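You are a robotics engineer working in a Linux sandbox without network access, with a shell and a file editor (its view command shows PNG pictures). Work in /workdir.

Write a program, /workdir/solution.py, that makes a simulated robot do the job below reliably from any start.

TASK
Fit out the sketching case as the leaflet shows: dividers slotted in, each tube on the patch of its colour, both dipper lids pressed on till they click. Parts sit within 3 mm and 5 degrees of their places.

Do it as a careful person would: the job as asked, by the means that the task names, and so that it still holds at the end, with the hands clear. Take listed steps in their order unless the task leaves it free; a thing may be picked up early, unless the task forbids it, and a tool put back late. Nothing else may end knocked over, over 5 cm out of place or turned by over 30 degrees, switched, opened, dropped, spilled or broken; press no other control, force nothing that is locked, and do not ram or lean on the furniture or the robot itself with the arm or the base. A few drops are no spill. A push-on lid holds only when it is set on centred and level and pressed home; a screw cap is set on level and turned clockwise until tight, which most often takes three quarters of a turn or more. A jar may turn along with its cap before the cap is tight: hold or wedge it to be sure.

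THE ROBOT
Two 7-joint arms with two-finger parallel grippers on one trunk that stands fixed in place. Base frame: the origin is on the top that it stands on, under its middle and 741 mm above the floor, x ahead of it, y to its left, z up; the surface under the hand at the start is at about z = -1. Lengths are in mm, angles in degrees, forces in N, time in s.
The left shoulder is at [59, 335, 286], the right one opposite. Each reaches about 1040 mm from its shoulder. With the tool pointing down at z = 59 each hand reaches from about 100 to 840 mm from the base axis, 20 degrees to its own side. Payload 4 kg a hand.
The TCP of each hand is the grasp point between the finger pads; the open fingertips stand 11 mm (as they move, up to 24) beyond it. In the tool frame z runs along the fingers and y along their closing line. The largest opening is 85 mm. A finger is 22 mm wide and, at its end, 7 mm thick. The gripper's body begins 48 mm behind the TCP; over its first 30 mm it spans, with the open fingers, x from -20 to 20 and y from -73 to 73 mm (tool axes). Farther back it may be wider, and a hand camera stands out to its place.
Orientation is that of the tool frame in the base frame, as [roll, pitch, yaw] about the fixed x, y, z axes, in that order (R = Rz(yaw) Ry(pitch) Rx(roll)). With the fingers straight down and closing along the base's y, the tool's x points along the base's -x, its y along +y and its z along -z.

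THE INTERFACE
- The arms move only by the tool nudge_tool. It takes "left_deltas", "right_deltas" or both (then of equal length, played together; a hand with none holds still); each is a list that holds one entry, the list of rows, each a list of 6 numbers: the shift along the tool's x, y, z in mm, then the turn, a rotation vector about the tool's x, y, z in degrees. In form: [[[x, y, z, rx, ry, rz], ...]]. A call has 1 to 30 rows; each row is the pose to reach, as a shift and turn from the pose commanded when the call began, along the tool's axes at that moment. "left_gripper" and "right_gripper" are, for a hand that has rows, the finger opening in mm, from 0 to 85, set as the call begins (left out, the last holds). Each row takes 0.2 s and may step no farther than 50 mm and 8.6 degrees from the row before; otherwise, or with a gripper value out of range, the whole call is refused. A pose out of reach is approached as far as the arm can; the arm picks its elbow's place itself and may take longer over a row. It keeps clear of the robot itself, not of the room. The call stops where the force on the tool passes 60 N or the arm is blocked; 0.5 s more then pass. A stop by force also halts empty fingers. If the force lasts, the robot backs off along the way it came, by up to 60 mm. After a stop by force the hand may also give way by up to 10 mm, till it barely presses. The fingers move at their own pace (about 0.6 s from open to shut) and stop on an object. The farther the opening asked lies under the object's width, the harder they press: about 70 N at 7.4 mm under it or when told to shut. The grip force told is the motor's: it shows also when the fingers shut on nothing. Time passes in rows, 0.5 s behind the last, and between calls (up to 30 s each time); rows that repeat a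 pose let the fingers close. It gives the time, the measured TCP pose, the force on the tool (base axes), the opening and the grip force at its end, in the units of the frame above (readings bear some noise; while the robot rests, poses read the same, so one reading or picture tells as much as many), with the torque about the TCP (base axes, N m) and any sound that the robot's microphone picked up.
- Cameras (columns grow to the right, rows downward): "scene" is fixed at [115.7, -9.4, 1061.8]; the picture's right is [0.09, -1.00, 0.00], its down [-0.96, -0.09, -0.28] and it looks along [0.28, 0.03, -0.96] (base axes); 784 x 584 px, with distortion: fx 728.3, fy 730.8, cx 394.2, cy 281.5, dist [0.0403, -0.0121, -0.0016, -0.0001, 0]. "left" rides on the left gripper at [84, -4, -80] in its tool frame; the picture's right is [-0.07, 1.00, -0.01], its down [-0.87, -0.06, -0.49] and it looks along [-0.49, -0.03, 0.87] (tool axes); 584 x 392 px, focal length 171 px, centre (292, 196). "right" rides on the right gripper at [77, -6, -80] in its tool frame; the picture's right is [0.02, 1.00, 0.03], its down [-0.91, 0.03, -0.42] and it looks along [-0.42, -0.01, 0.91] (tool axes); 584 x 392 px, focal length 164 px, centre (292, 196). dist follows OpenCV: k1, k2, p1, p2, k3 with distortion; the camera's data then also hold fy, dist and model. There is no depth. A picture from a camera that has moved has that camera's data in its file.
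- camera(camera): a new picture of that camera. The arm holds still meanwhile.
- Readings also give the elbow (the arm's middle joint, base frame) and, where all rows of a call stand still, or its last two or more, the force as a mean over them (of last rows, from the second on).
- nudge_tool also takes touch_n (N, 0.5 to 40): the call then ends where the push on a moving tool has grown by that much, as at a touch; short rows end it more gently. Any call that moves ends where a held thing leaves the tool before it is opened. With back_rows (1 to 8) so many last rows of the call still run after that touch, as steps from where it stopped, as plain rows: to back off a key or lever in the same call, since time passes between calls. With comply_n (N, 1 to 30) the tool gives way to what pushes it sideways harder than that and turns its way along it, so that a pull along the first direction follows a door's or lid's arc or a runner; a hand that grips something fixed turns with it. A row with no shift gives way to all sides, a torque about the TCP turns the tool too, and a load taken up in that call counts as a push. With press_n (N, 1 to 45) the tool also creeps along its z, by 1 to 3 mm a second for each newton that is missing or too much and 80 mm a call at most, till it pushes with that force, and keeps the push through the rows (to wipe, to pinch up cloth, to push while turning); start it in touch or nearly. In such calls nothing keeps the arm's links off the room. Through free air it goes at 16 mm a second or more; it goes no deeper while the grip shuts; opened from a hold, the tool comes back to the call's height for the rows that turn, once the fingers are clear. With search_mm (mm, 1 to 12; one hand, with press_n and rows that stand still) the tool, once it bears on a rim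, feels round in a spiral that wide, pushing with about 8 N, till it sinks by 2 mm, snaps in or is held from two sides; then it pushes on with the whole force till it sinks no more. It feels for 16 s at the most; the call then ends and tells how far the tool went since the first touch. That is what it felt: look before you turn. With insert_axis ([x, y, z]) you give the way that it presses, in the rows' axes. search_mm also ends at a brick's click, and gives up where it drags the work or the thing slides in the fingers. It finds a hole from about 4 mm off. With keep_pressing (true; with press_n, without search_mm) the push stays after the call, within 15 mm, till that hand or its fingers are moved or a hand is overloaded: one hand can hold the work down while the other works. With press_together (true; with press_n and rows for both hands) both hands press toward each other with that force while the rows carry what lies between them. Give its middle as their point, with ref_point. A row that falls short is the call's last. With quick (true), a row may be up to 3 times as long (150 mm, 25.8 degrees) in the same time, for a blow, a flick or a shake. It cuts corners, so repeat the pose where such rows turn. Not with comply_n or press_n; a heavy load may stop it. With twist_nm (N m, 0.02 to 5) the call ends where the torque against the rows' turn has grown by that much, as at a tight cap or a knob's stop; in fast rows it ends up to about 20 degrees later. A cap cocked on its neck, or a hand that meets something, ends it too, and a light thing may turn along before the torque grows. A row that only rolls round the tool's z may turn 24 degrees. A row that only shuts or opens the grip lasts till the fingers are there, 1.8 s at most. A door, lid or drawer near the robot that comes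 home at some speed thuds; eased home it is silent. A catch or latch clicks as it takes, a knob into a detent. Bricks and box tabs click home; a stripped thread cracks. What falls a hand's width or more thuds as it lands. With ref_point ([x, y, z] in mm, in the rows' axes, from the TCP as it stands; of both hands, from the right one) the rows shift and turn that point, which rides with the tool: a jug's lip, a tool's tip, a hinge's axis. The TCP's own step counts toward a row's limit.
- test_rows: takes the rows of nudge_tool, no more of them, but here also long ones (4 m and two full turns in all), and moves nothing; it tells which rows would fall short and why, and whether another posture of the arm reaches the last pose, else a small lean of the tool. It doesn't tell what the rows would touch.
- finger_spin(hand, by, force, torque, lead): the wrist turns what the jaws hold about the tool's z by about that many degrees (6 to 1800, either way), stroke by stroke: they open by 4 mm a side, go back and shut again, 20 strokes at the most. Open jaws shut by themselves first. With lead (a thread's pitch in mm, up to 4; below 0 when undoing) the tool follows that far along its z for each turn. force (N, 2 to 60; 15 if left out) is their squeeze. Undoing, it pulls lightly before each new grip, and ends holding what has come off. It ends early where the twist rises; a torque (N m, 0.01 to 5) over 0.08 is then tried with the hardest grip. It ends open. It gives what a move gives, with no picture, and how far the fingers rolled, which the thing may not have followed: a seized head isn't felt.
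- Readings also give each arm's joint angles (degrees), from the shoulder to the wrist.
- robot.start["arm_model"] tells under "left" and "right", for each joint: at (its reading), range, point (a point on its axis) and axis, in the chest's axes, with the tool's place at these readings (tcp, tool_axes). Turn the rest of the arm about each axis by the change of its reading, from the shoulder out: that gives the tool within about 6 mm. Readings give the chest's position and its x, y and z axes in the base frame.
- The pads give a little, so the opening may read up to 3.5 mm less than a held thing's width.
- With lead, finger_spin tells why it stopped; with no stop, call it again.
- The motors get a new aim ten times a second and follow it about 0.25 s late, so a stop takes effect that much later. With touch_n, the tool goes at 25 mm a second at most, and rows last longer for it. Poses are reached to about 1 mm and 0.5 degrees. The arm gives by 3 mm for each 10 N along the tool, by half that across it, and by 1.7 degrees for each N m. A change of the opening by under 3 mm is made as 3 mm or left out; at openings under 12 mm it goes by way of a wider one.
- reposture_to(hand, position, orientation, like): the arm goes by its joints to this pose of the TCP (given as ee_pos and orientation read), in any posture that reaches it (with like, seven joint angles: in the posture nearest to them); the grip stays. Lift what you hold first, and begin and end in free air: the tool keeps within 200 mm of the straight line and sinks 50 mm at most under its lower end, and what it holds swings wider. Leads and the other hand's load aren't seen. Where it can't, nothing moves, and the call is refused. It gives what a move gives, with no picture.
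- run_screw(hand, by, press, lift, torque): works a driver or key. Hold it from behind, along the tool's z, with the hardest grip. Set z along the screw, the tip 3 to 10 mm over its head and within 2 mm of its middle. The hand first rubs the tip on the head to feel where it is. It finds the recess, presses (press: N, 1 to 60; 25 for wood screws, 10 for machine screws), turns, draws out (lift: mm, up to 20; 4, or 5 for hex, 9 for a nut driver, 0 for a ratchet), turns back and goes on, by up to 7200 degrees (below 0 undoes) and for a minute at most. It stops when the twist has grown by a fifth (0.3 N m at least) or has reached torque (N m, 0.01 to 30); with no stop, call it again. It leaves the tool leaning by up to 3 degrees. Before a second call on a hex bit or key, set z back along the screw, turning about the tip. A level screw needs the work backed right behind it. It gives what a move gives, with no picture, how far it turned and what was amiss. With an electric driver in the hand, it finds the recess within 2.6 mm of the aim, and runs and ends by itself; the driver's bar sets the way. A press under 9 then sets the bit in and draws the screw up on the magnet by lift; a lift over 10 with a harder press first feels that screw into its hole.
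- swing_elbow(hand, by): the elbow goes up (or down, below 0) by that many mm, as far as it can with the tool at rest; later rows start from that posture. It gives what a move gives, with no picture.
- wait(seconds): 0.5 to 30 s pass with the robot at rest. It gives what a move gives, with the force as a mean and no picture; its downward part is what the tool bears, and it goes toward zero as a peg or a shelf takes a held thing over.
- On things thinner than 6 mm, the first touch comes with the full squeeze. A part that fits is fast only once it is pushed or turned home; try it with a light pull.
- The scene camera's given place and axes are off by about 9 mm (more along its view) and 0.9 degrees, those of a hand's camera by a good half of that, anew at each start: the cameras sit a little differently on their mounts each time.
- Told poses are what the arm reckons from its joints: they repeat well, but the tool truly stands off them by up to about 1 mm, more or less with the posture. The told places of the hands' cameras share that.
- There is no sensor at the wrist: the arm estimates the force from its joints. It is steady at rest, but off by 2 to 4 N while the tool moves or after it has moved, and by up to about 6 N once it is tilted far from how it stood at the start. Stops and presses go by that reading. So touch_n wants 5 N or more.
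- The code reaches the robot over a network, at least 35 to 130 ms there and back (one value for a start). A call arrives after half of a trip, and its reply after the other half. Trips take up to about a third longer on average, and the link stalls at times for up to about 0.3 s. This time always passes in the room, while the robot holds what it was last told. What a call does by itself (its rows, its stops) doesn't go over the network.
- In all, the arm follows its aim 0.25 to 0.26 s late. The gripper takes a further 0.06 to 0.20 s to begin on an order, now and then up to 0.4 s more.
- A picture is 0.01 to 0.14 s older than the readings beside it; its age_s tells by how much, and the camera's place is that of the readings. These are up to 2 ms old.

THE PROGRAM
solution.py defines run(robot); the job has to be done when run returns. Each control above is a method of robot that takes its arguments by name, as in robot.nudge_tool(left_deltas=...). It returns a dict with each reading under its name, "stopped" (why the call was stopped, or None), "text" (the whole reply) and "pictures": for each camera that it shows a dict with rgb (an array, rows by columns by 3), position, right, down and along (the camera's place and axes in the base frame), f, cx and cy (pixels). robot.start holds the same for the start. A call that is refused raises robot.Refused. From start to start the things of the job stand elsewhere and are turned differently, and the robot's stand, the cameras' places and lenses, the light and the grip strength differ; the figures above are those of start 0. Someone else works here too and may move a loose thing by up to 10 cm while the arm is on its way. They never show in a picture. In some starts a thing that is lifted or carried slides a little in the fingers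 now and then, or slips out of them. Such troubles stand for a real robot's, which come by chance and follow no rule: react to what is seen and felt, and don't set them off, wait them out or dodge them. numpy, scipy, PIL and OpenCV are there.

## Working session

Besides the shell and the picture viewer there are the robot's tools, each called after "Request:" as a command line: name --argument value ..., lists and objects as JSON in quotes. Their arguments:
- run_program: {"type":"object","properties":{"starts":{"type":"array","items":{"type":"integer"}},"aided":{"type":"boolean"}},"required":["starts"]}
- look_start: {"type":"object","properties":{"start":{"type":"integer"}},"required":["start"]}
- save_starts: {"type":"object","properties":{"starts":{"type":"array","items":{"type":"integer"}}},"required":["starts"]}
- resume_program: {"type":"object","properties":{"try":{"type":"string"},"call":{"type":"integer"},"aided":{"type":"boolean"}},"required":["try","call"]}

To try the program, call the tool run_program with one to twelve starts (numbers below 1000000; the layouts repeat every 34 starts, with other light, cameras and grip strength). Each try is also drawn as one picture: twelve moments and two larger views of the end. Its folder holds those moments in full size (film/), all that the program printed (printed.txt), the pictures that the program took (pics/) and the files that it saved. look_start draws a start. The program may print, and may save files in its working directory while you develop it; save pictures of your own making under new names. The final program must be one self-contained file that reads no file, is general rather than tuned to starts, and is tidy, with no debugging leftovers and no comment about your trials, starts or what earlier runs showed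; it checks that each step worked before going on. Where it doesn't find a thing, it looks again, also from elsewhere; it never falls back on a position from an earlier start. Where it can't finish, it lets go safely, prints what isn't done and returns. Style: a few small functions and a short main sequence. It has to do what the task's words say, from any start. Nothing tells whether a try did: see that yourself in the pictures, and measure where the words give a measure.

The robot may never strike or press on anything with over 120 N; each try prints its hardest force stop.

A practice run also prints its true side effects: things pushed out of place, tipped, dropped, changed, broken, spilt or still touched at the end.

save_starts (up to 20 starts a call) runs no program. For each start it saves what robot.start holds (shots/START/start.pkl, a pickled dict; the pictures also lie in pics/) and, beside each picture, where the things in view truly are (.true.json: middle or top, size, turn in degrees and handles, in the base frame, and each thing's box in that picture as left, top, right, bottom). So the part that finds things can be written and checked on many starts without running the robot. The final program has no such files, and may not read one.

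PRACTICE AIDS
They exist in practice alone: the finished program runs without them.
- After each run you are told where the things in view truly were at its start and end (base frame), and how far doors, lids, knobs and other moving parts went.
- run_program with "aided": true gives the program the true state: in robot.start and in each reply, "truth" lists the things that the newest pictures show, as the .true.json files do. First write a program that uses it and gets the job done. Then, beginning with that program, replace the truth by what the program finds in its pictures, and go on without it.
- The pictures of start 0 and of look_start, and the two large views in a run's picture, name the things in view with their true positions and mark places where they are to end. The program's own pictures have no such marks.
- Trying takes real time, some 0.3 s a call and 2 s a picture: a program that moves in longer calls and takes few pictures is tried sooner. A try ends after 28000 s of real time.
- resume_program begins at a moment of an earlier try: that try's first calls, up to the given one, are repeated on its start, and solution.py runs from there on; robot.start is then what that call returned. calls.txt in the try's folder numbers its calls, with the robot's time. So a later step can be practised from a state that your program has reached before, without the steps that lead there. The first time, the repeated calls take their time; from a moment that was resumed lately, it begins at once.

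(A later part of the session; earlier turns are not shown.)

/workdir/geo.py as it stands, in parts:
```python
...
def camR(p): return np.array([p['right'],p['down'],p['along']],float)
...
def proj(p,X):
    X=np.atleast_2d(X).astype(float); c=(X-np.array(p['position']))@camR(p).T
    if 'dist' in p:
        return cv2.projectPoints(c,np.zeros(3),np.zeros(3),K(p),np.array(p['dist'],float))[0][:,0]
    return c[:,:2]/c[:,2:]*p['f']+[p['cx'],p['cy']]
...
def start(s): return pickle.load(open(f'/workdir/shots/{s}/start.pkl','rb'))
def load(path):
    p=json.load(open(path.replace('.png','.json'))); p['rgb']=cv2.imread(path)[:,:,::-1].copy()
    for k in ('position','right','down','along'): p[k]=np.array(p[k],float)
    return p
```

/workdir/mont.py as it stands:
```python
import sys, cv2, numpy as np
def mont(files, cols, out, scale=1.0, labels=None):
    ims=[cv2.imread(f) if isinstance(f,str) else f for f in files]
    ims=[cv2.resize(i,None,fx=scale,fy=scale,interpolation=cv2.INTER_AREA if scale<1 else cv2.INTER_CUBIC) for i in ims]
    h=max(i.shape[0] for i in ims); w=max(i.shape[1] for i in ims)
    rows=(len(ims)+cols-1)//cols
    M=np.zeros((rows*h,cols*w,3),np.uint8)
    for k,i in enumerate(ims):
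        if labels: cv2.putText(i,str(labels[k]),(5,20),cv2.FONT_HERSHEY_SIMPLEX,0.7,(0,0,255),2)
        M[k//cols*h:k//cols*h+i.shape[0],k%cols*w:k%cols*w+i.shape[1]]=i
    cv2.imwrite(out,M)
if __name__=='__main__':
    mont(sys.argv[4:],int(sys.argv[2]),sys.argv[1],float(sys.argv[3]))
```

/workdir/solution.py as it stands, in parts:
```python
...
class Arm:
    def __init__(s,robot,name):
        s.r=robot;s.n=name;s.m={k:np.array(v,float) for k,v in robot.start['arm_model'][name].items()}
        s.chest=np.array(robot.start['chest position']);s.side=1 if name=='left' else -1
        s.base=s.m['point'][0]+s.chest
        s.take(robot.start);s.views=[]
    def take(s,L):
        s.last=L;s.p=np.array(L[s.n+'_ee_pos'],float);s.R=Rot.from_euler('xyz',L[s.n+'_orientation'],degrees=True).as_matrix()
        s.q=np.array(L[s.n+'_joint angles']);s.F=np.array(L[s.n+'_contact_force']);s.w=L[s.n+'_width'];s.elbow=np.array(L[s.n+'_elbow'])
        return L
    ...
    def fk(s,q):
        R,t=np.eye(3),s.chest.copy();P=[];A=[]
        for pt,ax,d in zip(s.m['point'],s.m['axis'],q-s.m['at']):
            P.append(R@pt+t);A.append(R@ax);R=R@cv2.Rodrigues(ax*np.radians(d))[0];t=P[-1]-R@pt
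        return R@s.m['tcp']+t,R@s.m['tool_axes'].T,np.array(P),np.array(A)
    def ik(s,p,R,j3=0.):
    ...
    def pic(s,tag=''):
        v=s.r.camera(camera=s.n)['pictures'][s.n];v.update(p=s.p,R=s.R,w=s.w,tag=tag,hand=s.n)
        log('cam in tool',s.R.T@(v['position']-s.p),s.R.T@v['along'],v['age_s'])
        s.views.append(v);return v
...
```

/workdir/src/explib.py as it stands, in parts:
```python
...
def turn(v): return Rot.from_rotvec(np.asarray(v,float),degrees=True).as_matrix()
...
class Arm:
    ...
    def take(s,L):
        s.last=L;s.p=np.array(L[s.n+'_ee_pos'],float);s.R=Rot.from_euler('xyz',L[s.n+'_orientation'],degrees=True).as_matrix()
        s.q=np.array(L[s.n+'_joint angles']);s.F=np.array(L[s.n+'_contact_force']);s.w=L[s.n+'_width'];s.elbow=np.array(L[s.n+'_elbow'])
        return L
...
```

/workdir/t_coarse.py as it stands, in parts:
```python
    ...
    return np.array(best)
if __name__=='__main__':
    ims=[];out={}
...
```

View /workdir/v/a.jpg

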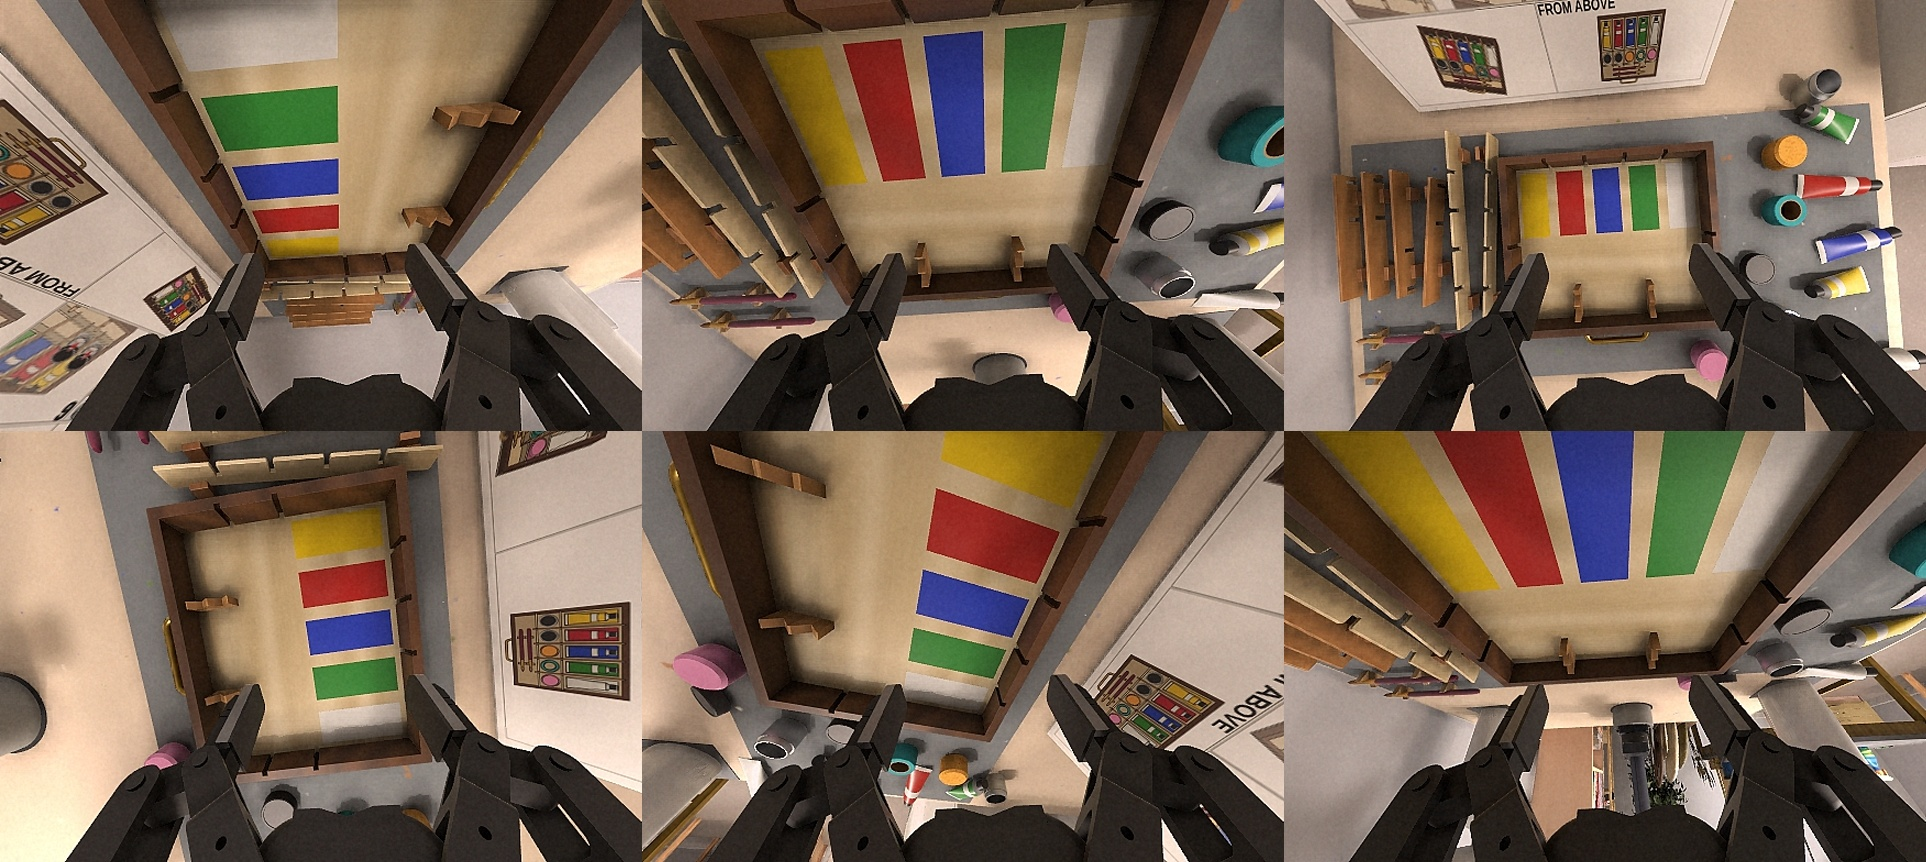

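View /workdir/v/b.jpg

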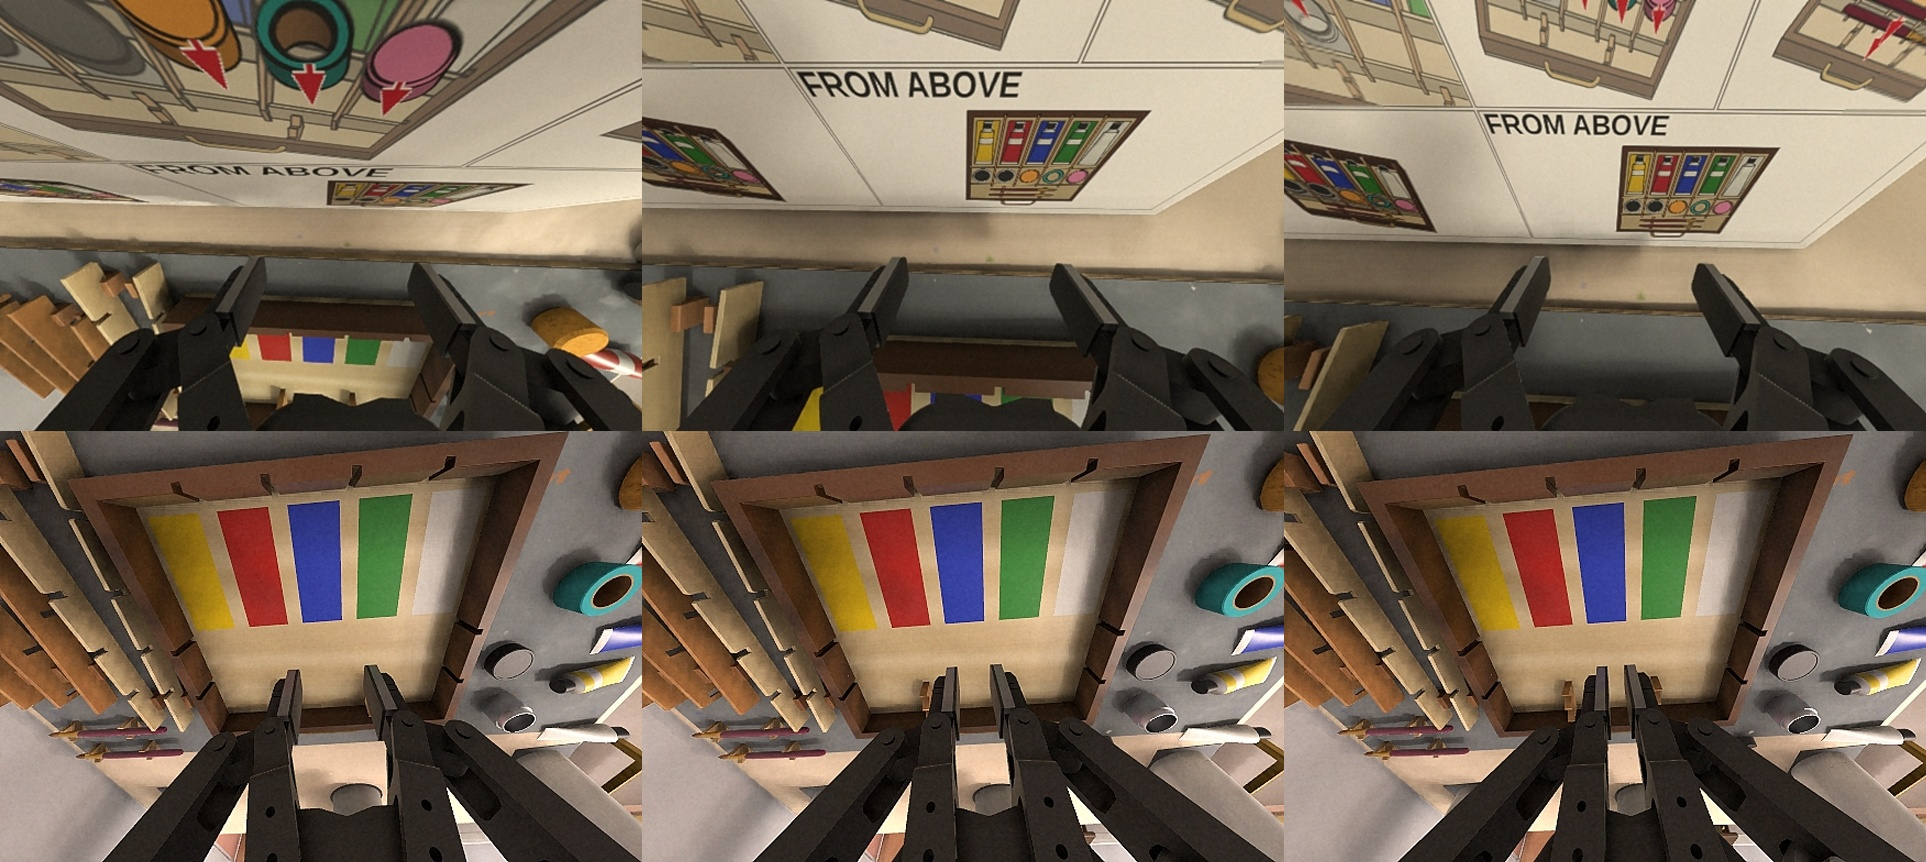

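```bash
cd /workdir; cat src/explib.py > solution.py; cat >> solution.py <<'E'
def run(robot):
    A=Arm(robot,'right')
    cp,cR=A.p.copy(),A.R.copy();rec=[]
    def mv(tag,d,w=(0,0,0),n=1,**kw):
        nonlocal cp,cR
        d=np.array(d,float);w=np.array(w,float)
        A.take(robot.nudge_tool(right_deltas=[[list(map(float,np.r_[d,w]*(k+1)/n)) for k in range(n)]],**kw))
        cp=cp+cR@d;cR=cR@turn(w)
        rec.append((tag,cp,cR,A.p,A.R,A.q,A.F))
    mv('big',[0,0,100],n=3)
    for k in range(12): mv('x',[.2,0,0])
    for k in range(12): mv('rz',[0,0,0],[0,0,.1])
    mv('big',[20.3,10.4,30.2],[0,0,31.2],n=5)
    for k in range(12): mv('x2',[.2,0,0])
    for k in range(12): mv('z2',[0,0,.2])
    for k in range(12): mv('rx2',[0,0,0],[.1,0,0])
    for k in range(12): mv('rz2',[0,0,0],[0,0,-.1])
    for k in range(10): mv('bf',np.array([5,5,5])*(-1)**k+[.1,0,0],np.array([2,2,2])*(-1)**k+[0,0,.05])
    rng=np.random.default_rng(0)
    for k in range(40): mv('rnd',rng.uniform(-5,5,3),rng.uniform(-2,2,3))
    for k in range(10): mv('touch',[.2,0,0],[0,0,.1],touch_n=20)
    for k in range(10): mv('ref',[0,0,0],[0,0,.1],ref_point=[100,0,0])
    for k in range(10): mv('comply',[.2,0,0],[0,0,.1],comply_n=20)
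    pickle.dump(rec,open('rec.pkl','wb'))
E
```

```text
(no output)
```

Request:
run_program --starts '[0]' --aided true

```text
start 0: the program ran to its end; ended at 125 s after 154 calls; force stops 0; side effects: none; picture: runs/007_start0/film.png
truly, at the start (base frame, mm): long divider middle [443.0, 167.0, 27.0], turned 171.0 degrees; long divider middle [451.0, 210.0, 30.0], turned 174.0 degrees; short divider middle [440.0, 247.0, 30.0], turned 168.0 degrees; short divider middle [458.0, 289.0, 30.0], turned -6.0 degrees; short divider middle [462.0, 328.0, 30.0], turned 174.0 degrees; short divider middle [466.0, 367.0, 30.0], turned 174.0 degrees; yellow gouache tube middle [287.0, -294.0, 23.0], turned 1.0 degrees; red gouache tube middle [422.0, -315.0, 23.0], turned 171.0 degrees; blue gouache tube middle [341.0, -329.0, 23.0], turned -169.0 degrees; green gouache tube middle [513.0, -319.0, 23.0], turned -27.0 degrees; white gouache tube middle [177.0, -333.0, 23.0], turned -176.0 degrees; water dipper middle [254.0, -205.0, 27.0], turned -156.0 degrees; travel brush middle [309.0, 310.0, 25.0], turned 84.0 degrees; water dipper middle [561.0, -317.0, 15.0], turned -170.0 degrees; travel brush middle [260.0, 315.0, 25.0], turned 84.0 degrees; round sponge middle [478.0, -249.0, 24.0]
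truly, at the end (base frame, mm): long divider middle [443.0, 167.0, 27.0], turned 171.0 degrees; long divider middle [451.0, 210.0, 30.0], turned 174.0 degrees; short divider middle [440.0, 247.0, 30.0], turned 168.0 degrees; short divider middle [458.0, 289.0, 30.0], turned -6.0 degrees; short divider middle [462.0, 328.0, 30.0], turned 174.0 degrees; short divider middle [466.0, 367.0, 30.0], turned 174.0 degrees; yellow gouache tube middle [287.0, -294.0, 23.0], turned 1.0 degrees; red gouache tube middle [422.0, -315.0, 23.0], turned 171.0 degrees; blue gouache tube middle [341.0, -329.0, 23.0], turned -169.0 degrees; green gouache tube middle [513.0, -319.0, 23.0], turned -27.0 degrees; white gouache tube middle [177.0, -333.0, 23.0], turned -176.0 degrees; water dipper middle [254.0, -205.0, 27.0], turned -156.0 degrees; travel brush middle [309.0, 310.0, 25.0], turned 84.0 degrees; water dipper middle [561.0, -317.0, 15.0], turned -170.0 degrees; travel brush middle [260.0, 315.0, 25.0], turned 84.0 degrees; round sponge middle [478.0, -249.0, 24.0]
```

```bash
cd /workdir; python3 - <<'E'
from geo import *
from scipy.spatial.transform import Rotation as Rot
rec=pickle.load(open('runs/007_start0/rec.pkl','rb'))
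f=lambda v:' '.join('%.1f'%x for x in v)
import itertools
prev=None
for tag,g in itertools.groupby(rec,key=lambda r:r[0]):
    g=list(g)
    E=np.array([np.r_[r[2].T@(r[3]-r[1]),Rot.from_matrix(r[2].T@r[4]).as_rotvec(degrees=True)] for r in g])
    print(tag,'err (tool frame) per axis')
    for e in E.T: print('   ',f(e[:24]))
E
```

```text
big err (tool frame) per axis
    0.3
    -0.1
    0.2
    0.0
    0.0
    0.0
x err (tool frame) per axis
    0.3 0.1 -0.1 -0.3 -0.5 0.2 0.0 -0.2 -0.4 -0.6 0.2 -0.2
    -0.3 -0.3 -0.3 -0.3 -0.3 -0.3 -0.4 -0.4 -0.4 -0.4 -0.4 -0.4
    -0.2 -0.1 -0.1 -0.1 -0.1 -0.1 -0.1 -0.1 -0.1 -0.1 -0.3 -0.4
    0.0 0.0 0.0 0.0 0.0 0.0 0.0 0.0 0.0 0.0 0.0 0.0
    0.0 0.0 0.0 0.0 0.0 0.0 0.0 0.0 0.0 0.0 0.0 0.0
    0.0 0.0 0.0 0.0 0.0 0.0 0.0 0.0 0.0 0.0 0.0 0.0
rz err (tool frame) per axis
    -0.1 -0.2 -0.1 -0.2 -0.2 -0.2 -0.2 -0.2 -0.2 -0.2 -0.2 -0.2
    -0.4 -0.4 -0.4 -0.4 -0.4 -0.4 -0.4 -0.4 -0.4 -0.4 -0.4 -0.4
    -0.4 -0.4 -0.4 -0.3 -0.4 -0.3 -0.4 -0.3 -0.3 -0.3 -0.3 -0.3
    0.0 0.0 0.0 -0.0 -0.0 -0.0 -0.0 -0.0 -0.0 -0.0 -0.0 -0.0
    -0.0 -0.0 -0.0 0.0 0.0 0.0 0.0 0.0 0.0 0.0 0.0 0.0
    -0.1 -0.2 -0.3 0.1 0.0 -0.1 -0.2 -0.3 0.1 0.0 -0.1 -0.2
big err (tool frame) per axis
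    0.0
    0.2
    -0.4
    0.1
    -0.2
    0.2
x2 err (tool frame) per axis
    -0.2 -0.4 -0.6 -0.8 0.2 -0.1 -0.3 -0.5 -0.7 -0.9 -1.1 0.5
    0.2 0.2 0.2 0.2 0.4 0.5 0.5 0.5 0.5 0.5 0.5 0.3
    0.1 0.0 0.0 0.1 0.2 0.1 0.2 0.2 0.2 0.2 0.2 -0.1
    0.2 0.2 0.2 0.2 0.2 0.2 0.2 0.2 0.2 0.2 0.2 0.2
    -0.1 -0.1 -0.1 -0.1 -0.1 -0.1 -0.1 -0.1 -0.1 -0.1 -0.1 -0.1
    0.0 0.0 0.0 0.0 0.0 0.0 0.0 0.0 0.0 0.0 0.0 0.0
z2 err (tool frame) per axis
    0.4 0.4 0.4 0.4 0.4 0.4 0.4 0.4 0.3 0.3 0.3 0.3
    0.4 0.4 0.4 0.4 0.4 0.4 0.4 0.4 0.5 0.5 0.5 0.5
    -0.3 -0.5 -0.7 0.3 -0.1 -0.3 -0.5 -0.7 0.4 0.1 -0.1 -0.3
    0.2 0.2 0.2 0.2 0.2 0.2 0.2 0.2 0.2 0.2 0.2 0.2
    -0.1 -0.1 -0.1 -0.1 -0.1 -0.1 -0.1 -0.1 -0.1 -0.1 -0.1 -0.1
    0.0 0.0 0.0 0.0 0.0 0.0 0.0 0.0 0.0 0.0 0.0 0.0
rx2 err (tool frame) per axis
    0.3 0.3 0.3 0.3 0.3 0.3 -0.0 -0.0 -0.0 -0.0 -0.2 -0.2
    0.5 0.5 0.5 0.5 0.5 0.5 0.2 0.2 0.2 0.2 0.4 0.3
    -0.3 -0.3 -0.3 -0.3 -0.3 -0.3 0.7 0.5 0.6 0.6 0.4 0.2
    0.1 -0.0 -0.1 -0.2 -0.3 -0.4 -0.1 -0.2 -0.3 -0.4 -0.1 -0.2
    -0.1 -0.1 -0.1 -0.1 -0.1 -0.1 0.0 -0.1 0.0 0.0 0.0 0.0
    0.0 0.0 0.0 0.0 0.0 0.0 0.1 0.1 0.1 0.1 0.1 0.1
rz2 err (tool frame) per axis
    -0.2 -0.2 -0.3 -0.2 -0.2 -0.2 -0.2 -0.3 -0.2 -0.2 -0.2 -0.2
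    0.3 0.3 0.3 0.3 0.3 0.3 0.3 0.3 0.3 0.3 0.3 0.3
    0.3 0.3 0.3 0.3 0.3 0.3 0.3 0.3 0.4 0.3 0.3 0.3
    -0.2 -0.2 -0.2 -0.2 -0.2 -0.2 -0.2 -0.2 -0.2 -0.2 -0.2 -0.2
    0.0 0.0 -0.0 -0.0 -0.0 -0.0 -0.0 -0.0 -0.0 -0.0 -0.0 -0.0
    0.2 0.3 -0.1 0.0 0.1 0.2 0.3 -0.1 0.0 0.1 0.2 0.3
bf err (tool frame) per axis
    -0.2 -0.5 0.0 -0.5 0.1 0.1 -0.1 0.3 0.1 -0.0
    0.2 0.1 0.1 0.3 0.4 0.3 -0.2 -0.4 0.0 -0.2
    -0.3 -0.2 -0.0 0.1 -0.2 0.0 -0.2 0.3 0.0 0.1
    -0.0 -0.0 0.2 0.3 -0.2 0.3 -0.0 -0.1 0.2 -0.1
    -0.0 -0.0 -0.1 -0.1 -0.1 -0.1 0.2 0.1 -0.1 0.2
    0.1 0.1 -0.0 0.1 -0.1 0.0 0.2 0.2 0.2 -0.2
rnd err (tool frame) per axis
    -0.1 -0.4 0.2 0.7 0.1 -0.3 0.2 -0.3 0.1 0.3 -0.3 -0.2 -0.2 -0.4 -0.8 0.5 -0.2 -0.1 0.3 -0.5 -0.3 -0.0 0.0 0.5
    0.5 -0.1 -0.0 -0.0 0.3 0.1 0.6 -0.1 0.5 0.0 0.2 0.2 -0.3 0.0 0.2 -0.1 0.4 -0.1 -0.1 -0.1 0.3 -0.3 0.6 -0.2
    -0.2 0.3 -0.2 -0.2 -0.6 0.1 -0.1 0.3 -0.0 -0.6 0.4 -0.5 0.4 0.1 -0.2 0.2 -0.0 -0.3 0.0 -0.0 0.2 0.4 -0.8 -0.5
    -0.1 -0.1 -0.2 0.1 -0.1 0.2 0.0 -0.1 -0.1 -0.1 -0.3 -0.2 -0.2 -0.2 -0.3 -0.2 0.1 -0.2 0.1 0.0 -0.1 0.1 -0.1 -0.1
    -0.1 0.1 -0.2 0.0 -0.1 -0.1 0.2 0.2 0.1 -0.1 0.0 -0.2 -0.0 -0.1 0.0 -0.2 0.2 -0.2 -0.0 -0.4 -0.1 0.0 -0.2 -0.1
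    0.0 -0.1 0.2 -0.0 0.1 0.0 0.2 -0.0 0.0 0.2 0.1 -0.0 0.2 -0.1 -0.1 0.1 -0.0 -0.2 0.0 0.1 0.2 -0.1 -0.2 -0.1
touch err (tool frame) per axis
    -0.1 -0.3 0.2 -0.1 -0.3 -0.5 -0.0 -0.2 -0.4 -0.3
    -0.3 -0.3 0.4 0.4 0.4 0.4 -0.3 -0.3 -0.3 0.1
    -0.4 -0.4 -0.5 -0.5 -0.4 -0.5 -0.1 -0.1 -0.1 0.1
    -0.0 -0.0 -0.0 -0.0 -0.1 -0.1 -0.1 -0.1 -0.1 -0.1
    -0.2 -0.2 -0.2 -0.2 -0.1 -0.1 -0.1 -0.1 -0.1 -0.1
    0.1 -0.0 -0.1 -0.2 0.2 0.1 -0.0 -0.1 -0.2 0.1
ref err (tool frame) per axis
    -0.3 -0.3 -0.3 -0.3 -0.5 -0.4 -0.4 -0.4 -0.4 -0.5
    -0.0 0.0 0.0 0.0 -1.5 -1.3 -1.3 -1.3 -1.3 -1.4
    -0.1 -0.0 -0.0 -0.0 0.1 0.0 0.0 0.0 0.0 0.1
    -0.2 -0.2 -0.2 -0.2 -0.2 -0.2 -0.2 -0.2 -0.2 -0.3
    -0.1 -0.1 -0.1 -0.1 -0.0 -0.0 -0.0 -0.0 -0.0 0.0
    0.1 -0.0 -0.1 -0.2 0.2 0.1 -0.0 -0.1 -0.2 0.2
comply err (tool frame) per axis
    -0.6 -0.9 -0.0 -0.3 -0.1 -0.3 -0.5 -0.7 0.1 -0.2
    -1.3 -1.4 -2.1 -2.1 -1.2 -1.2 -1.2 -1.2 -2.2 -2.1
    0.0 0.0 0.2 0.1 -0.0 0.1 0.1 0.1 0.2 0.1
    -0.3 -0.3 -0.3 -0.3 -0.0 -0.1 -0.1 -0.1 -0.1 -0.2
    0.0 0.0 0.0 0.0 -0.1 -0.1 -0.1 -0.1 -0.1 -0.1
    0.1 -0.0 -0.1 -0.2 0.1 -0.0 -0.1 -0.2 0.2 0.1
```

```bash
cd /workdir; cat > t_cal.py <<'E'
from geo import *
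from scipy.optimize import least_squares
from scipy.spatial.transform import Rotation as Rot
import sys
def turn(v): return Rot.from_rotvec(np.asarray(v,float),degrees=True).as_matrix()
def corrected(v,h,intr=(1,-.5,-.5)):
    C=camR(v); C2=turn(h[3:]).T@C
    w=dict(v); w['position']=v['position']+C.T@h[:3]; w['right'],w['down'],w['along']=C2
    w['f']=v['f']*intr[0];w['cx']=v['cx']+intr[1];w['cy']=v['cy']+intr[2]
    return w
def patches(g):
    pitch,w,l=g;E=[]
    for k in range(4):
        y=pitch*(2-k);c=np.array([[-l/2,y-w/2,0],[l/2,y-w/2,0],[l/2,y+w/2,0],[-l/2,y+w/2,0]])
        for i in range(4):
            for f in np.linspace(.1,.9,16 if i%2==0 else 8): E.append((c[i]+(c[(i+1)%4]-c[i])*f,c[(i+1)%4]-c[i]))
    P,D=map(np.array,zip(*E));return P,D/np.linalg.norm(D,axis=1,keepdims=True)
def search(img,uv,n,R):
    s=np.arange(-R-1,R+1.01,.25);t=n[:,::-1]*[1,-1]
    pr=0
    for o in (-1,0,1):
        m=(uv[:,None]+s[None,:,None]*n[:,None]+o*t[:,None]).astype(np.float32)
        pr=pr+cv2.remap(img,m[...,0],m[...,1],cv2.INTER_CUBIC,borderMode=cv2.BORDER_REPLICATE)/3
    g=np.linalg.norm(pr[:,4:]-pr[:,:-4],axis=2);s=s[2:-2]
    i=g[:,1:-1].argmax(1)+1;r=np.arange(len(g));a,b,c=g[r,i-1],g[r,i],g[r,i+1]
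    ok=(b>=a)&(b>=c)
    return s[i]+.25*.5*(a-c)/np.minimum(a-2*b+c,-1e-6),b*ok
def chroma(rgb):
    f=cv2.GaussianBlur(rgb.astype(np.float32),(0,0),1.)+8;return f/f.sum(2,keepdims=True)*400
def calib(vs,x,free_intr=False,verbose=True):
    def model(x):
        P,D=patches(x[12:15]);R=turn(x[3:6]);return P@R.T+x[:3],D@R.T
    for R in (14,10,6,4,2,1.5,1.5):
        P,D=model(x);obs=[]
        for v in vs:
            w=corrected(v,x[6:12],x[15:18]);uv=proj(w,P);d=proj(w,P+D*.1)-uv;d/=np.linalg.norm(d,axis=1,keepdims=True);n=d[:,::-1]*[1,-1]
            img=chroma(v['rgb']) if R>2 else cv2.GaussianBlur(v['rgb'].astype(np.float32),(0,0),.7)
            s,b=search(img,uv,n,R)
            ok=(b>5)&(uv[:,0]>4)&(uv[:,0]<580)&(uv[:,1]>4)&(uv[:,1]<225)&((P-w['position'])@w['along']>10)
            obs.append((ok,(uv+s[:,None]*n)[ok],n[ok]))
        def res(x):
            P,_=model(x)
            r=[((proj(corrected(v,x[6:12],x[15:18]),P[ok])-q)*n).sum(1) for v,(ok,q,n) in zip(vs,obs)]
            res.r=r
            return np.concatenate(r+[x[6:9]/5,x[9:12]/.5,x[3:5]/(.5 if R<2 else .01),(x[15:18]-[1,-.5,-.5])*(.01 if free_intr and R<2 else 1e4)])
        x=least_squares(res,x,loss='cauchy',f_scale=max(R/5,.3),x_scale='jac').x
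    res(x)
    if verbose: print('pose',x[:6],'eye',x[6:12],'geo',x[12:15],'intr %.4f'%x[15],x[16:],'mad',np.array([np.median(abs(r)) for r in res.r]))
    return x
if __name__=='__main__':
    out={}
    for run in ('006_start0','006_start34'):
        V=pickle.load(open(f'runs/{run}/views.pkl','rb'))
        for h in ('left','right'):
            vs=[v for v in V if v['hand']==h and v['tag']=='cal']
            x=np.r_[457,-6,15,0,0,-6,np.zeros(6),52,40,96,1,-.5,-.5]
            x=calib(vs,x);out[run,h]=x;calib(vs,x,True)
    pickle.dump(out,open('cal0.pkl','wb'))
E
python3 t_cal.py
```

```text
pose [456.84   1.32  16.8   -0.08   0.12  -5.62] eye [ 1.99  1.5   9.82 -0.17  0.34 -0.02] geo [47.74 52.5  92.86] intr 1.0000 [-0.5 -0.5] mad [0.12 0.25 0.13 0.14 0.11 0.11 0.13 0.16]
pose [456.83   1.32  16.84  -0.07   0.1   -5.62] eye [ 2.    1.55 10.   -0.19  0.34 -0.02] geo [47.76 52.53 92.89] intr 0.9978 [-0.5  -0.43] mad [0.14 0.25 0.13 0.11 0.11 0.11 0.12 0.18]
pose [456.76  -0.45  16.34  -0.2    0.07  -5.51] eye [-3.14 -1.38  8.4   0.29 -0.22 -0.29] geo [47.69 47.69 92.58] intr 1.0000 [-0.5 -0.5] mad [0.12 0.14 0.31 0.11 0.11 0.04 0.1  0.12]
pose [456.96   2.    16.41  -0.19   0.01  -5.43] eye [-3.29 -1.36  8.45  0.2  -0.03 -0.3 ] geo [47.69 52.56 92.55] intr 0.9992 [-0.07 -0.26] mad [0.11 0.15 0.3  0.12 0.11 0.04 0.15 0.09]
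pose [457.08  -0.46  16.78  -0.09  -0.21  -5.78] eye [-4.35  3.27  8.37 -0.04  0.34  0.08] geo [52.6  38.05 92.71] intr 1.0000 [-0.5 -0.5] mad [0.14 0.13 0.12 0.14 0.18 0.13 0.19 0.18]
pose [457.06  -0.48  16.76  -0.06  -0.26  -5.82] eye [-4.42  3.18  8.73 -0.06  0.26  0.09] geo [52.63 38.07 92.74] intr 0.9970 [-0.84 -0.53] mad [0.13 0.13 0.12 0.14 0.2  0.1  0.18 0.17]
pose [456.51  -0.16  16.18   0.01   0.1   -5.56] eye [-5.95  0.85  3.34  0.63  0.14  0.2 ] geo [52.57 37.64 92.29] intr 1.0000 [-0.5 -0.5] mad [0.11 0.12 0.12 0.13 0.07 0.12 0.14 0.1 ]
pose [456.51  -0.13  16.12   0.01   0.11  -5.51] eye [-5.81  0.67  3.5   0.63  0.18  0.15] geo [52.58 37.65 92.3 ] intr 0.9992 [-0.22 -0.69] mad [0.1  0.1  0.12 0.14 0.08 0.11 0.13 0.11]
```

```bash
cd /workdir; sed -i 's/x=np.r_\[457,-6,15,0,0,-6,np.zeros(6),52,40,96,1,-.5,-.5\]/x=np.r_[457,0,16,0,0,-5.6,np.zeros(6),52.6,37.8,92.5,1,-.5,-.5]/; s/x\[6:9\]\/5,/x[6:9]\/5,(x[12:15]-[52.6,37.8,92.5])*(100 if R>2 else 0),/; s/;calib(vs,x,True)//' t_cal.py; python3 t_cal.py; cat > t_ortho.py <<'E'
from t_cal import *
from mont import mont
cal=pickle.load(open('cal0.pkl','rb'))
def views(run,h):
    V=pickle.load(open(f'runs/{run}/views.pkl','rb'));x=cal[run,h];R=turn(x[3:6]);out=[]
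    for v in V:
        if v['hand']==h:
            w=corrected(v,x[6:12]);w['position']=R.T@(w['position']-x[:3])
            for k in ('right','down','along'):w[k]=R.T@w[k]
            out.append(w)
    return out
def plane(v,o,a,b,ra,rb,res,tick=10,gain=1.):
    A=np.arange(*ra,res);B=np.arange(*rb,res);AA,BB=np.meshgrid(A,B)
    P=np.array(o)+AA[...,None]*np.array(a)+BB[...,None]*np.array(b)
    uv=proj(v,P.reshape(-1,3)).reshape(AA.shape+(2,)).astype(np.float32)
    im=cv2.remap(v['rgb'],uv[...,0],uv[...,1],cv2.INTER_CUBIC)[:,:,::-1].copy()
    im=cv2.convertScaleAbs(im,alpha=gain)
    for t in range(int(np.ceil(ra[0]/tick))*tick,int(ra[1]),tick):
        u=int(round((t-ra[0])/res));cv2.line(im,(u,0),(u,6),(0,255,255));cv2.putText(im,str(t),(u-10,18),0,.35,(0,255,255))
        for t2 in range(int(np.ceil(rb[0]/tick))*tick,int(rb[1]),tick): cv2.circle(im,(u,int(round((t2-rb[0])/res))),1,(255,255,0),-1)
    for t in range(int(np.ceil(rb[0]/tick))*tick,int(rb[1]),tick):
        u=int(round((t-rb[0])/res));cv2.line(im,(0,u),(6,u),(0,255,255));cv2.putText(im,str(t),(8,u+4),0,.35,(0,255,255))
    return im
if __name__=='__main__':
    V=views('006_start0','left')
    s=1.1
    print('outer far right top',tri([V[8],V[4]],[np.array([565,433-431])/s,np.array([428,748-431])/s]))
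    print('outer far left top',tri([V[9],V[4]],[np.array([70,480-431])/s,np.array([403,466-431])/s]))
    print('outer near left top',tri([V[9],V[4]],[np.array([217,742-431])/s,np.array([147,510-431])/s]))
    mont([plane(V[i],[0,0,27],[1,0,0],[0,1,0],(-190,75),(-150,150),.33,20,1.3) for i in (4,9)],2,'v/a.jpg')
E
python3 t_ortho.py
```

```text
pose [456.62  -1.05  16.66  -0.06   0.14  -5.62] eye [ 2.01  1.43  9.78 -0.19  0.33 -0.02] geo [52.54 38.24 92.92] intr 1.0000 [-0.5 -0.5] mad [0.12 0.16 0.14 0.11 0.09 0.1  0.1  0.14]
pose [456.76  -0.46  16.57  -0.16   0.02  -5.5 ] eye [-3.37 -1.24  8.23  0.3  -0.14 -0.26] geo [52.55 37.94 92.53] intr 1.0000 [-0.5 -0.5] mad [0.13 0.13 0.33 0.12 0.13 0.04 0.15 0.1 ]
pose [457.08  -0.46  16.77  -0.09  -0.21  -5.79] eye [-4.36  3.26  8.38 -0.04  0.34  0.08] geo [52.6  38.05 92.71] intr 1.0000 [-0.5 -0.5] mad [0.13 0.13 0.12 0.14 0.18 0.12 0.19 0.18]
pose [456.51  -0.16  16.18   0.01   0.11  -5.56] eye [-5.94  0.85  3.33  0.63  0.14  0.2 ] geo [52.56 37.64 92.29] intr 1.0000 [-0.5 -0.5] mad [0.11 0.12 0.12 0.12 0.08 0.11 0.13 0.1 ]
outer far right top [  55.22 -115.43   46.57]
outer far left top [ 64.11 142.89  22.45]
outer near left top [-161.84  126.17   42.04]
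```

View /workdir/v/a.jpg

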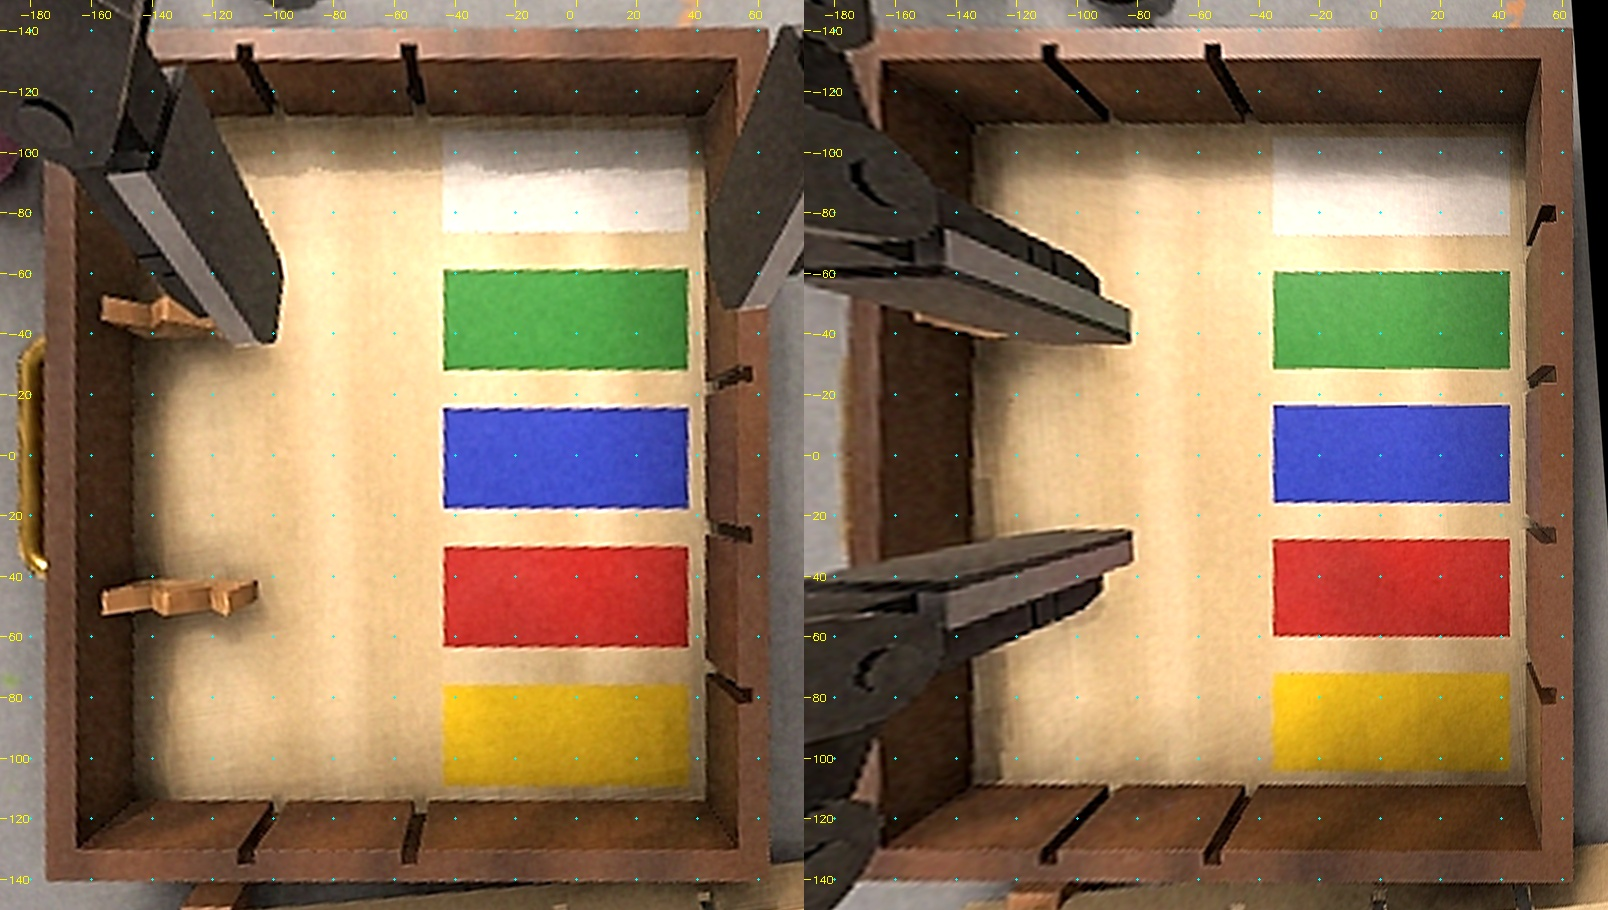

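```bash
cd /workdir; cat > src/collect.py <<'E'
import numpy as np, pickle, cv2, time
from scipy.spatial.transform import Rotation
np.set_printoptions(suppress=True,precision=1,linewidth=200)
LOG=open('log.txt','w')
def log(*a): print(*a,file=LOG,flush=True)
def turn(v): return cv2.Rodrigues(np.radians(np.asarray(v,float)))[0]
def rotvec(R): return Rotation.from_matrix(R).as_rotvec(degrees=True)
def wrap(a): return (a+180)%360-180
def down(az,lean=0.): return turn([0,0,az])@turn([0,-lean,0])@np.diag([1.,-1,-1])
def split(R):
    ax=np.cross([0,0,-1],R[:,2]);s=np.linalg.norm(ax)
    tilt=ax/max(s,1e-9)*np.degrees(np.arctan2(s,-R[2,2]))
    x=turn(-tilt)@R[:,0]
    return tilt,np.degrees(np.arctan2(x[1],x[0]))
class Arm:
    def __init__(s,robot,name):
        s.r=robot;s.n=name;s.m={k:np.array(v,float) for k,v in robot.start['arm_model'][name].items()}
        s.chest=np.array(robot.start['chest position']);s.side=1 if name=='left' else -1
        s.base=s.m['point'][0]+s.chest;s.j3=0
        s.take(robot.start);s.views=[]
    def take(s,L):
        s.last=L;s.p=np.array(L[s.n+'_ee_pos'],float);s.R=Rotation.from_euler('xyz',L[s.n+'_orientation'],degrees=True).as_matrix()
        s.q=np.array(L[s.n+'_joint angles']);s.F=np.array(L[s.n+'_contact_force']);s.w=L[s.n+'_width'];s.elbow=np.array(L[s.n+'_elbow'])
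        if L['stopped']: print('STOP',s.n,L['stopped'],s.p,s.q)
        return L
    def az(s,p): return np.degrees(np.arctan2(p[1]-s.base[1],p[0]-s.base[0]))
    def fk(s,q):
        R,t=np.eye(3),s.chest.copy();P=[];A=[]
        for pt,ax,d in zip(s.m['point'],s.m['axis'],q-s.m['at']):
            P.append(R@pt+t);A.append(R@ax);R=R@turn(ax*d);t=P[-1]-R@pt
        return R@s.m['tcp']+t,R@s.m['tool_axes'].T,np.array(P),np.array(A)
    def ik(s,p,R):
        w=p-310*R[:,2];a=s.az(w)
        q=np.array([-s.side*a,35,s.j3,100,0,45,s.side*wrap(a-split(R)[1])])
        free=[0,1,3,4,5,6]
        for _ in range(30):
            p1,R1,P,A=s.fk(q);e=np.r_[p-p1,300*np.radians(rotvec(R@R1.T))]
            if np.linalg.norm(e)<.3:
                q[6]=wrap(q[6])
                return q if (q>s.m['range'][:,0]+[5,5,5,20,5,5,8]).all() and (q<s.m['range'][:,1]-5).all() else None
            J=np.r_[np.cross(A,p1-P).T,300*A.T][:,free]
            q[free]+=np.degrees(np.linalg.solve(J.T@J+100*np.eye(6),J.T@e)).clip(-25,25)
    def show(s,tag,p,R):
        log(s.n,tag,p,'err',s.p-p,rotvec(s.R@R.T),'F',s.F,'J',s.q,s.last['stopped'],'t',s.last['t'])
        if np.linalg.norm(s.p-p)>4 or np.linalg.norm(s.F)>9: print('OFF',s.n,tag,p,s.p,s.F,s.q)
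    def go(s,p,R=None):
        R=s.R if R is None else R
        d=s.R.T@(p-s.p);w=rotvec(s.R.T@R)
        n=max(1,int(np.ceil(max(np.linalg.norm(d)/45,np.linalg.norm(w)/8.))))
        s.take(s.r.nudge_tool(**{s.n+'_deltas':[[(np.r_[d,w]*min(1,(k+1)/n)).tolist() for k in range(n+1)]]}));s.show('go',p,R)
    def travel(s,p,R,C,Y):
        q=s.ik(p,R)
        if q is None: log('unreachable',p);return False
        if abs(q[6]-s.q[6])>30 or abs(s.q[2]-s.j3)>20:
            l=Y.T@(p-C);m=C+Y@np.array([l[0].clip(-60,40),l[1].clip(-200,120),max(l[2],110)])
            v=(m-s.base)[:2];r=np.linalg.norm(v);m[:2]=s.base[:2]+v/r*r.clip(360,580)
            s.go(m,turn([0,0,s.az(m)-s.az(s.p)])@s.R)
            R2=turn([0,0,s.az(m)-s.az(p)])@R;q=s.ik(m,R2)
            if q is None: print('no turn pose');return False
            s.take(s.r.reposture_to(hand=s.n,position=m.tolist(),orientation=Rotation.from_matrix(R2).as_euler('xyz',degrees=True).tolist(),like=q.tolist()));s.show('repost',m,R2)
        s.go(p,R);return True
    def pic(s,tag=''):
        v=s.r.camera(camera=s.n)['pictures'][s.n];v.update(p=s.p,R=s.R,w=s.w,tag=tag,hand=s.n)
        s.views.append(v);return v
def huemap(rgb,h,w=22,smin=.4):
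    hsv=cv2.cvtColor(rgb.astype(np.float32)/255,cv2.COLOR_RGB2HSV)
    dh=np.abs((hsv[...,0]-h+180)%360-180)
    return (np.clip(1.5-dh/w,0,1)*np.clip((hsv[...,1]-smin)/.15,0,1)*(hsv[...,2]>.12)).astype(np.float32)
def find(p):
    xs=np.arange(100.,900,4);ys=np.arange(-500.,500,4);X,Y=np.meshgrid(xs,ys,indexing='ij')
    c=(np.stack([X,Y,0*X+12],-1)-p['position'])@np.array([p['right'],p['down'],p['along']]).T
    uv=(c[...,:2]/np.maximum(c[...,2:],1)*p['f']+[p['cx'],p['cy']]).astype(np.float32)
    im=cv2.remap(p['rgb'],uv[...,0],uv[...,1],cv2.INTER_LINEAR)
    maps=[huemap(im,h,smin=.5 if h==50 else .35) for h in (50,0,230,125)]
    best=(0,);g=np.arange(-35,36)*4.;U,V=np.meshgrid(g,g,indexing='ij')
    for yaw in [*range(-14,15,2),*range(166,195,2)]:
        c,s=np.cos(np.radians(yaw)),np.sin(np.radians(yaw));x=c*U+s*V;y=-s*U+c*V;sc=0
        for k,m in enumerate(maps):
            ker=(((48-abs(x))/4).clip(0,1)*((21-abs(y-52.6*(2-k)))/4).clip(0,1)).astype(np.float32)
            sc=sc+cv2.filter2D(m,-1,ker/ker.sum(),borderType=cv2.BORDER_CONSTANT)
        i,j=np.unravel_index(sc.argmax(),sc.shape)
        if sc[i,j]>best[0]: best=(sc[i,j],xs[i]-55*c,ys[j]-55*s,yaw)
    return best
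def run(robot):
    t0=time.time()
    L=Arm(robot,'left');R=Arm(robot,'right')
    sc,x,y,yaw=max(find(robot.start['pictures'][h]) for h in ('left','right'))
    C=np.array([x,y,12.]);Y=turn([0,0,yaw]);at=lambda x,y,z:C+Y@[x,y,z]
    rack,loose=(L,R) if abs(yaw)<90 else (R,L)
    rack.j3=15
    def park(A):
        p=at(0,270 if A is rack else -300,0);p=p+Y[:,0]*(400-p[0])/Y[0,0];p[2]=330
        A.go(np.r_[A.p[:2],max(A.p[2],300)])
        A.travel(p,down(yaw if abs(yaw)<90 else yaw-180),C,Y)
    def look(A,tag,target,rng,az,lean=0):
        for le in (lean,lean/2,0):
            Rr=down(az,le);p=target-Rr@[80-rng*.17,0,rng*.985-80]
            if A.travel(p,Rr,C,Y): return A.pic(tag)
    loose.go(np.array([400,loose.side*330,330.]))
    rack.go(at(0,100,300))
    for A in (rack,loose):
        a=A.az(C)
        for rng,rel,lean in [(260,140,10),(170,90,25),(170,30,-10),(200,-10,30),(170,-70,0),(190,-130,15)]:
            look(A,'cal',at(35,15,0),rng,a-A.side*rel,lean)
        out=yaw if abs(yaw)<90 else yaw-180
        if A is rack:
            look(A,'rack',at(30,150,15),160,yaw-90,0)
            look(A,'rack',at(30,240,15),150,yaw-90,0)
            look(A,'rack',at(-120,240,15),170,yaw-90,0)
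            look(A,'rack',at(0,280,15),240,out,0)
            look(A,'rack',at(60 if out==yaw else 0,330,15),150,out,0)
            look(A,'rack',at(60 if out==yaw else 0,200,15),150,out,0)
        else:
            for x,y in [(130,-250),(0,-280),(-130,-230),(-150,-60),(130,-60)]: look(A,'survey',at(x,y,0),270,yaw+90,0)
            for x,y in [(150,-130),(150,-260),(40,-280),(40,-170),(-70,-170),(-70,-280),(-170,-250),(-170,-130),(-170,0)]: look(A,'low',at(x,y,0),170,yaw+90,0)
        park(A)
    pickle.dump(dict(views=L.views+R.views,C=C,yaw=yaw,start=robot.start,scene=robot.camera(camera='scene')['pictures']['scene']),open('views.pkl','wb'))
    print('real',round(time.time()-t0),len(L.views+R.views))
E
cp src/collect.py solution.py
```

```text
(no output)
```

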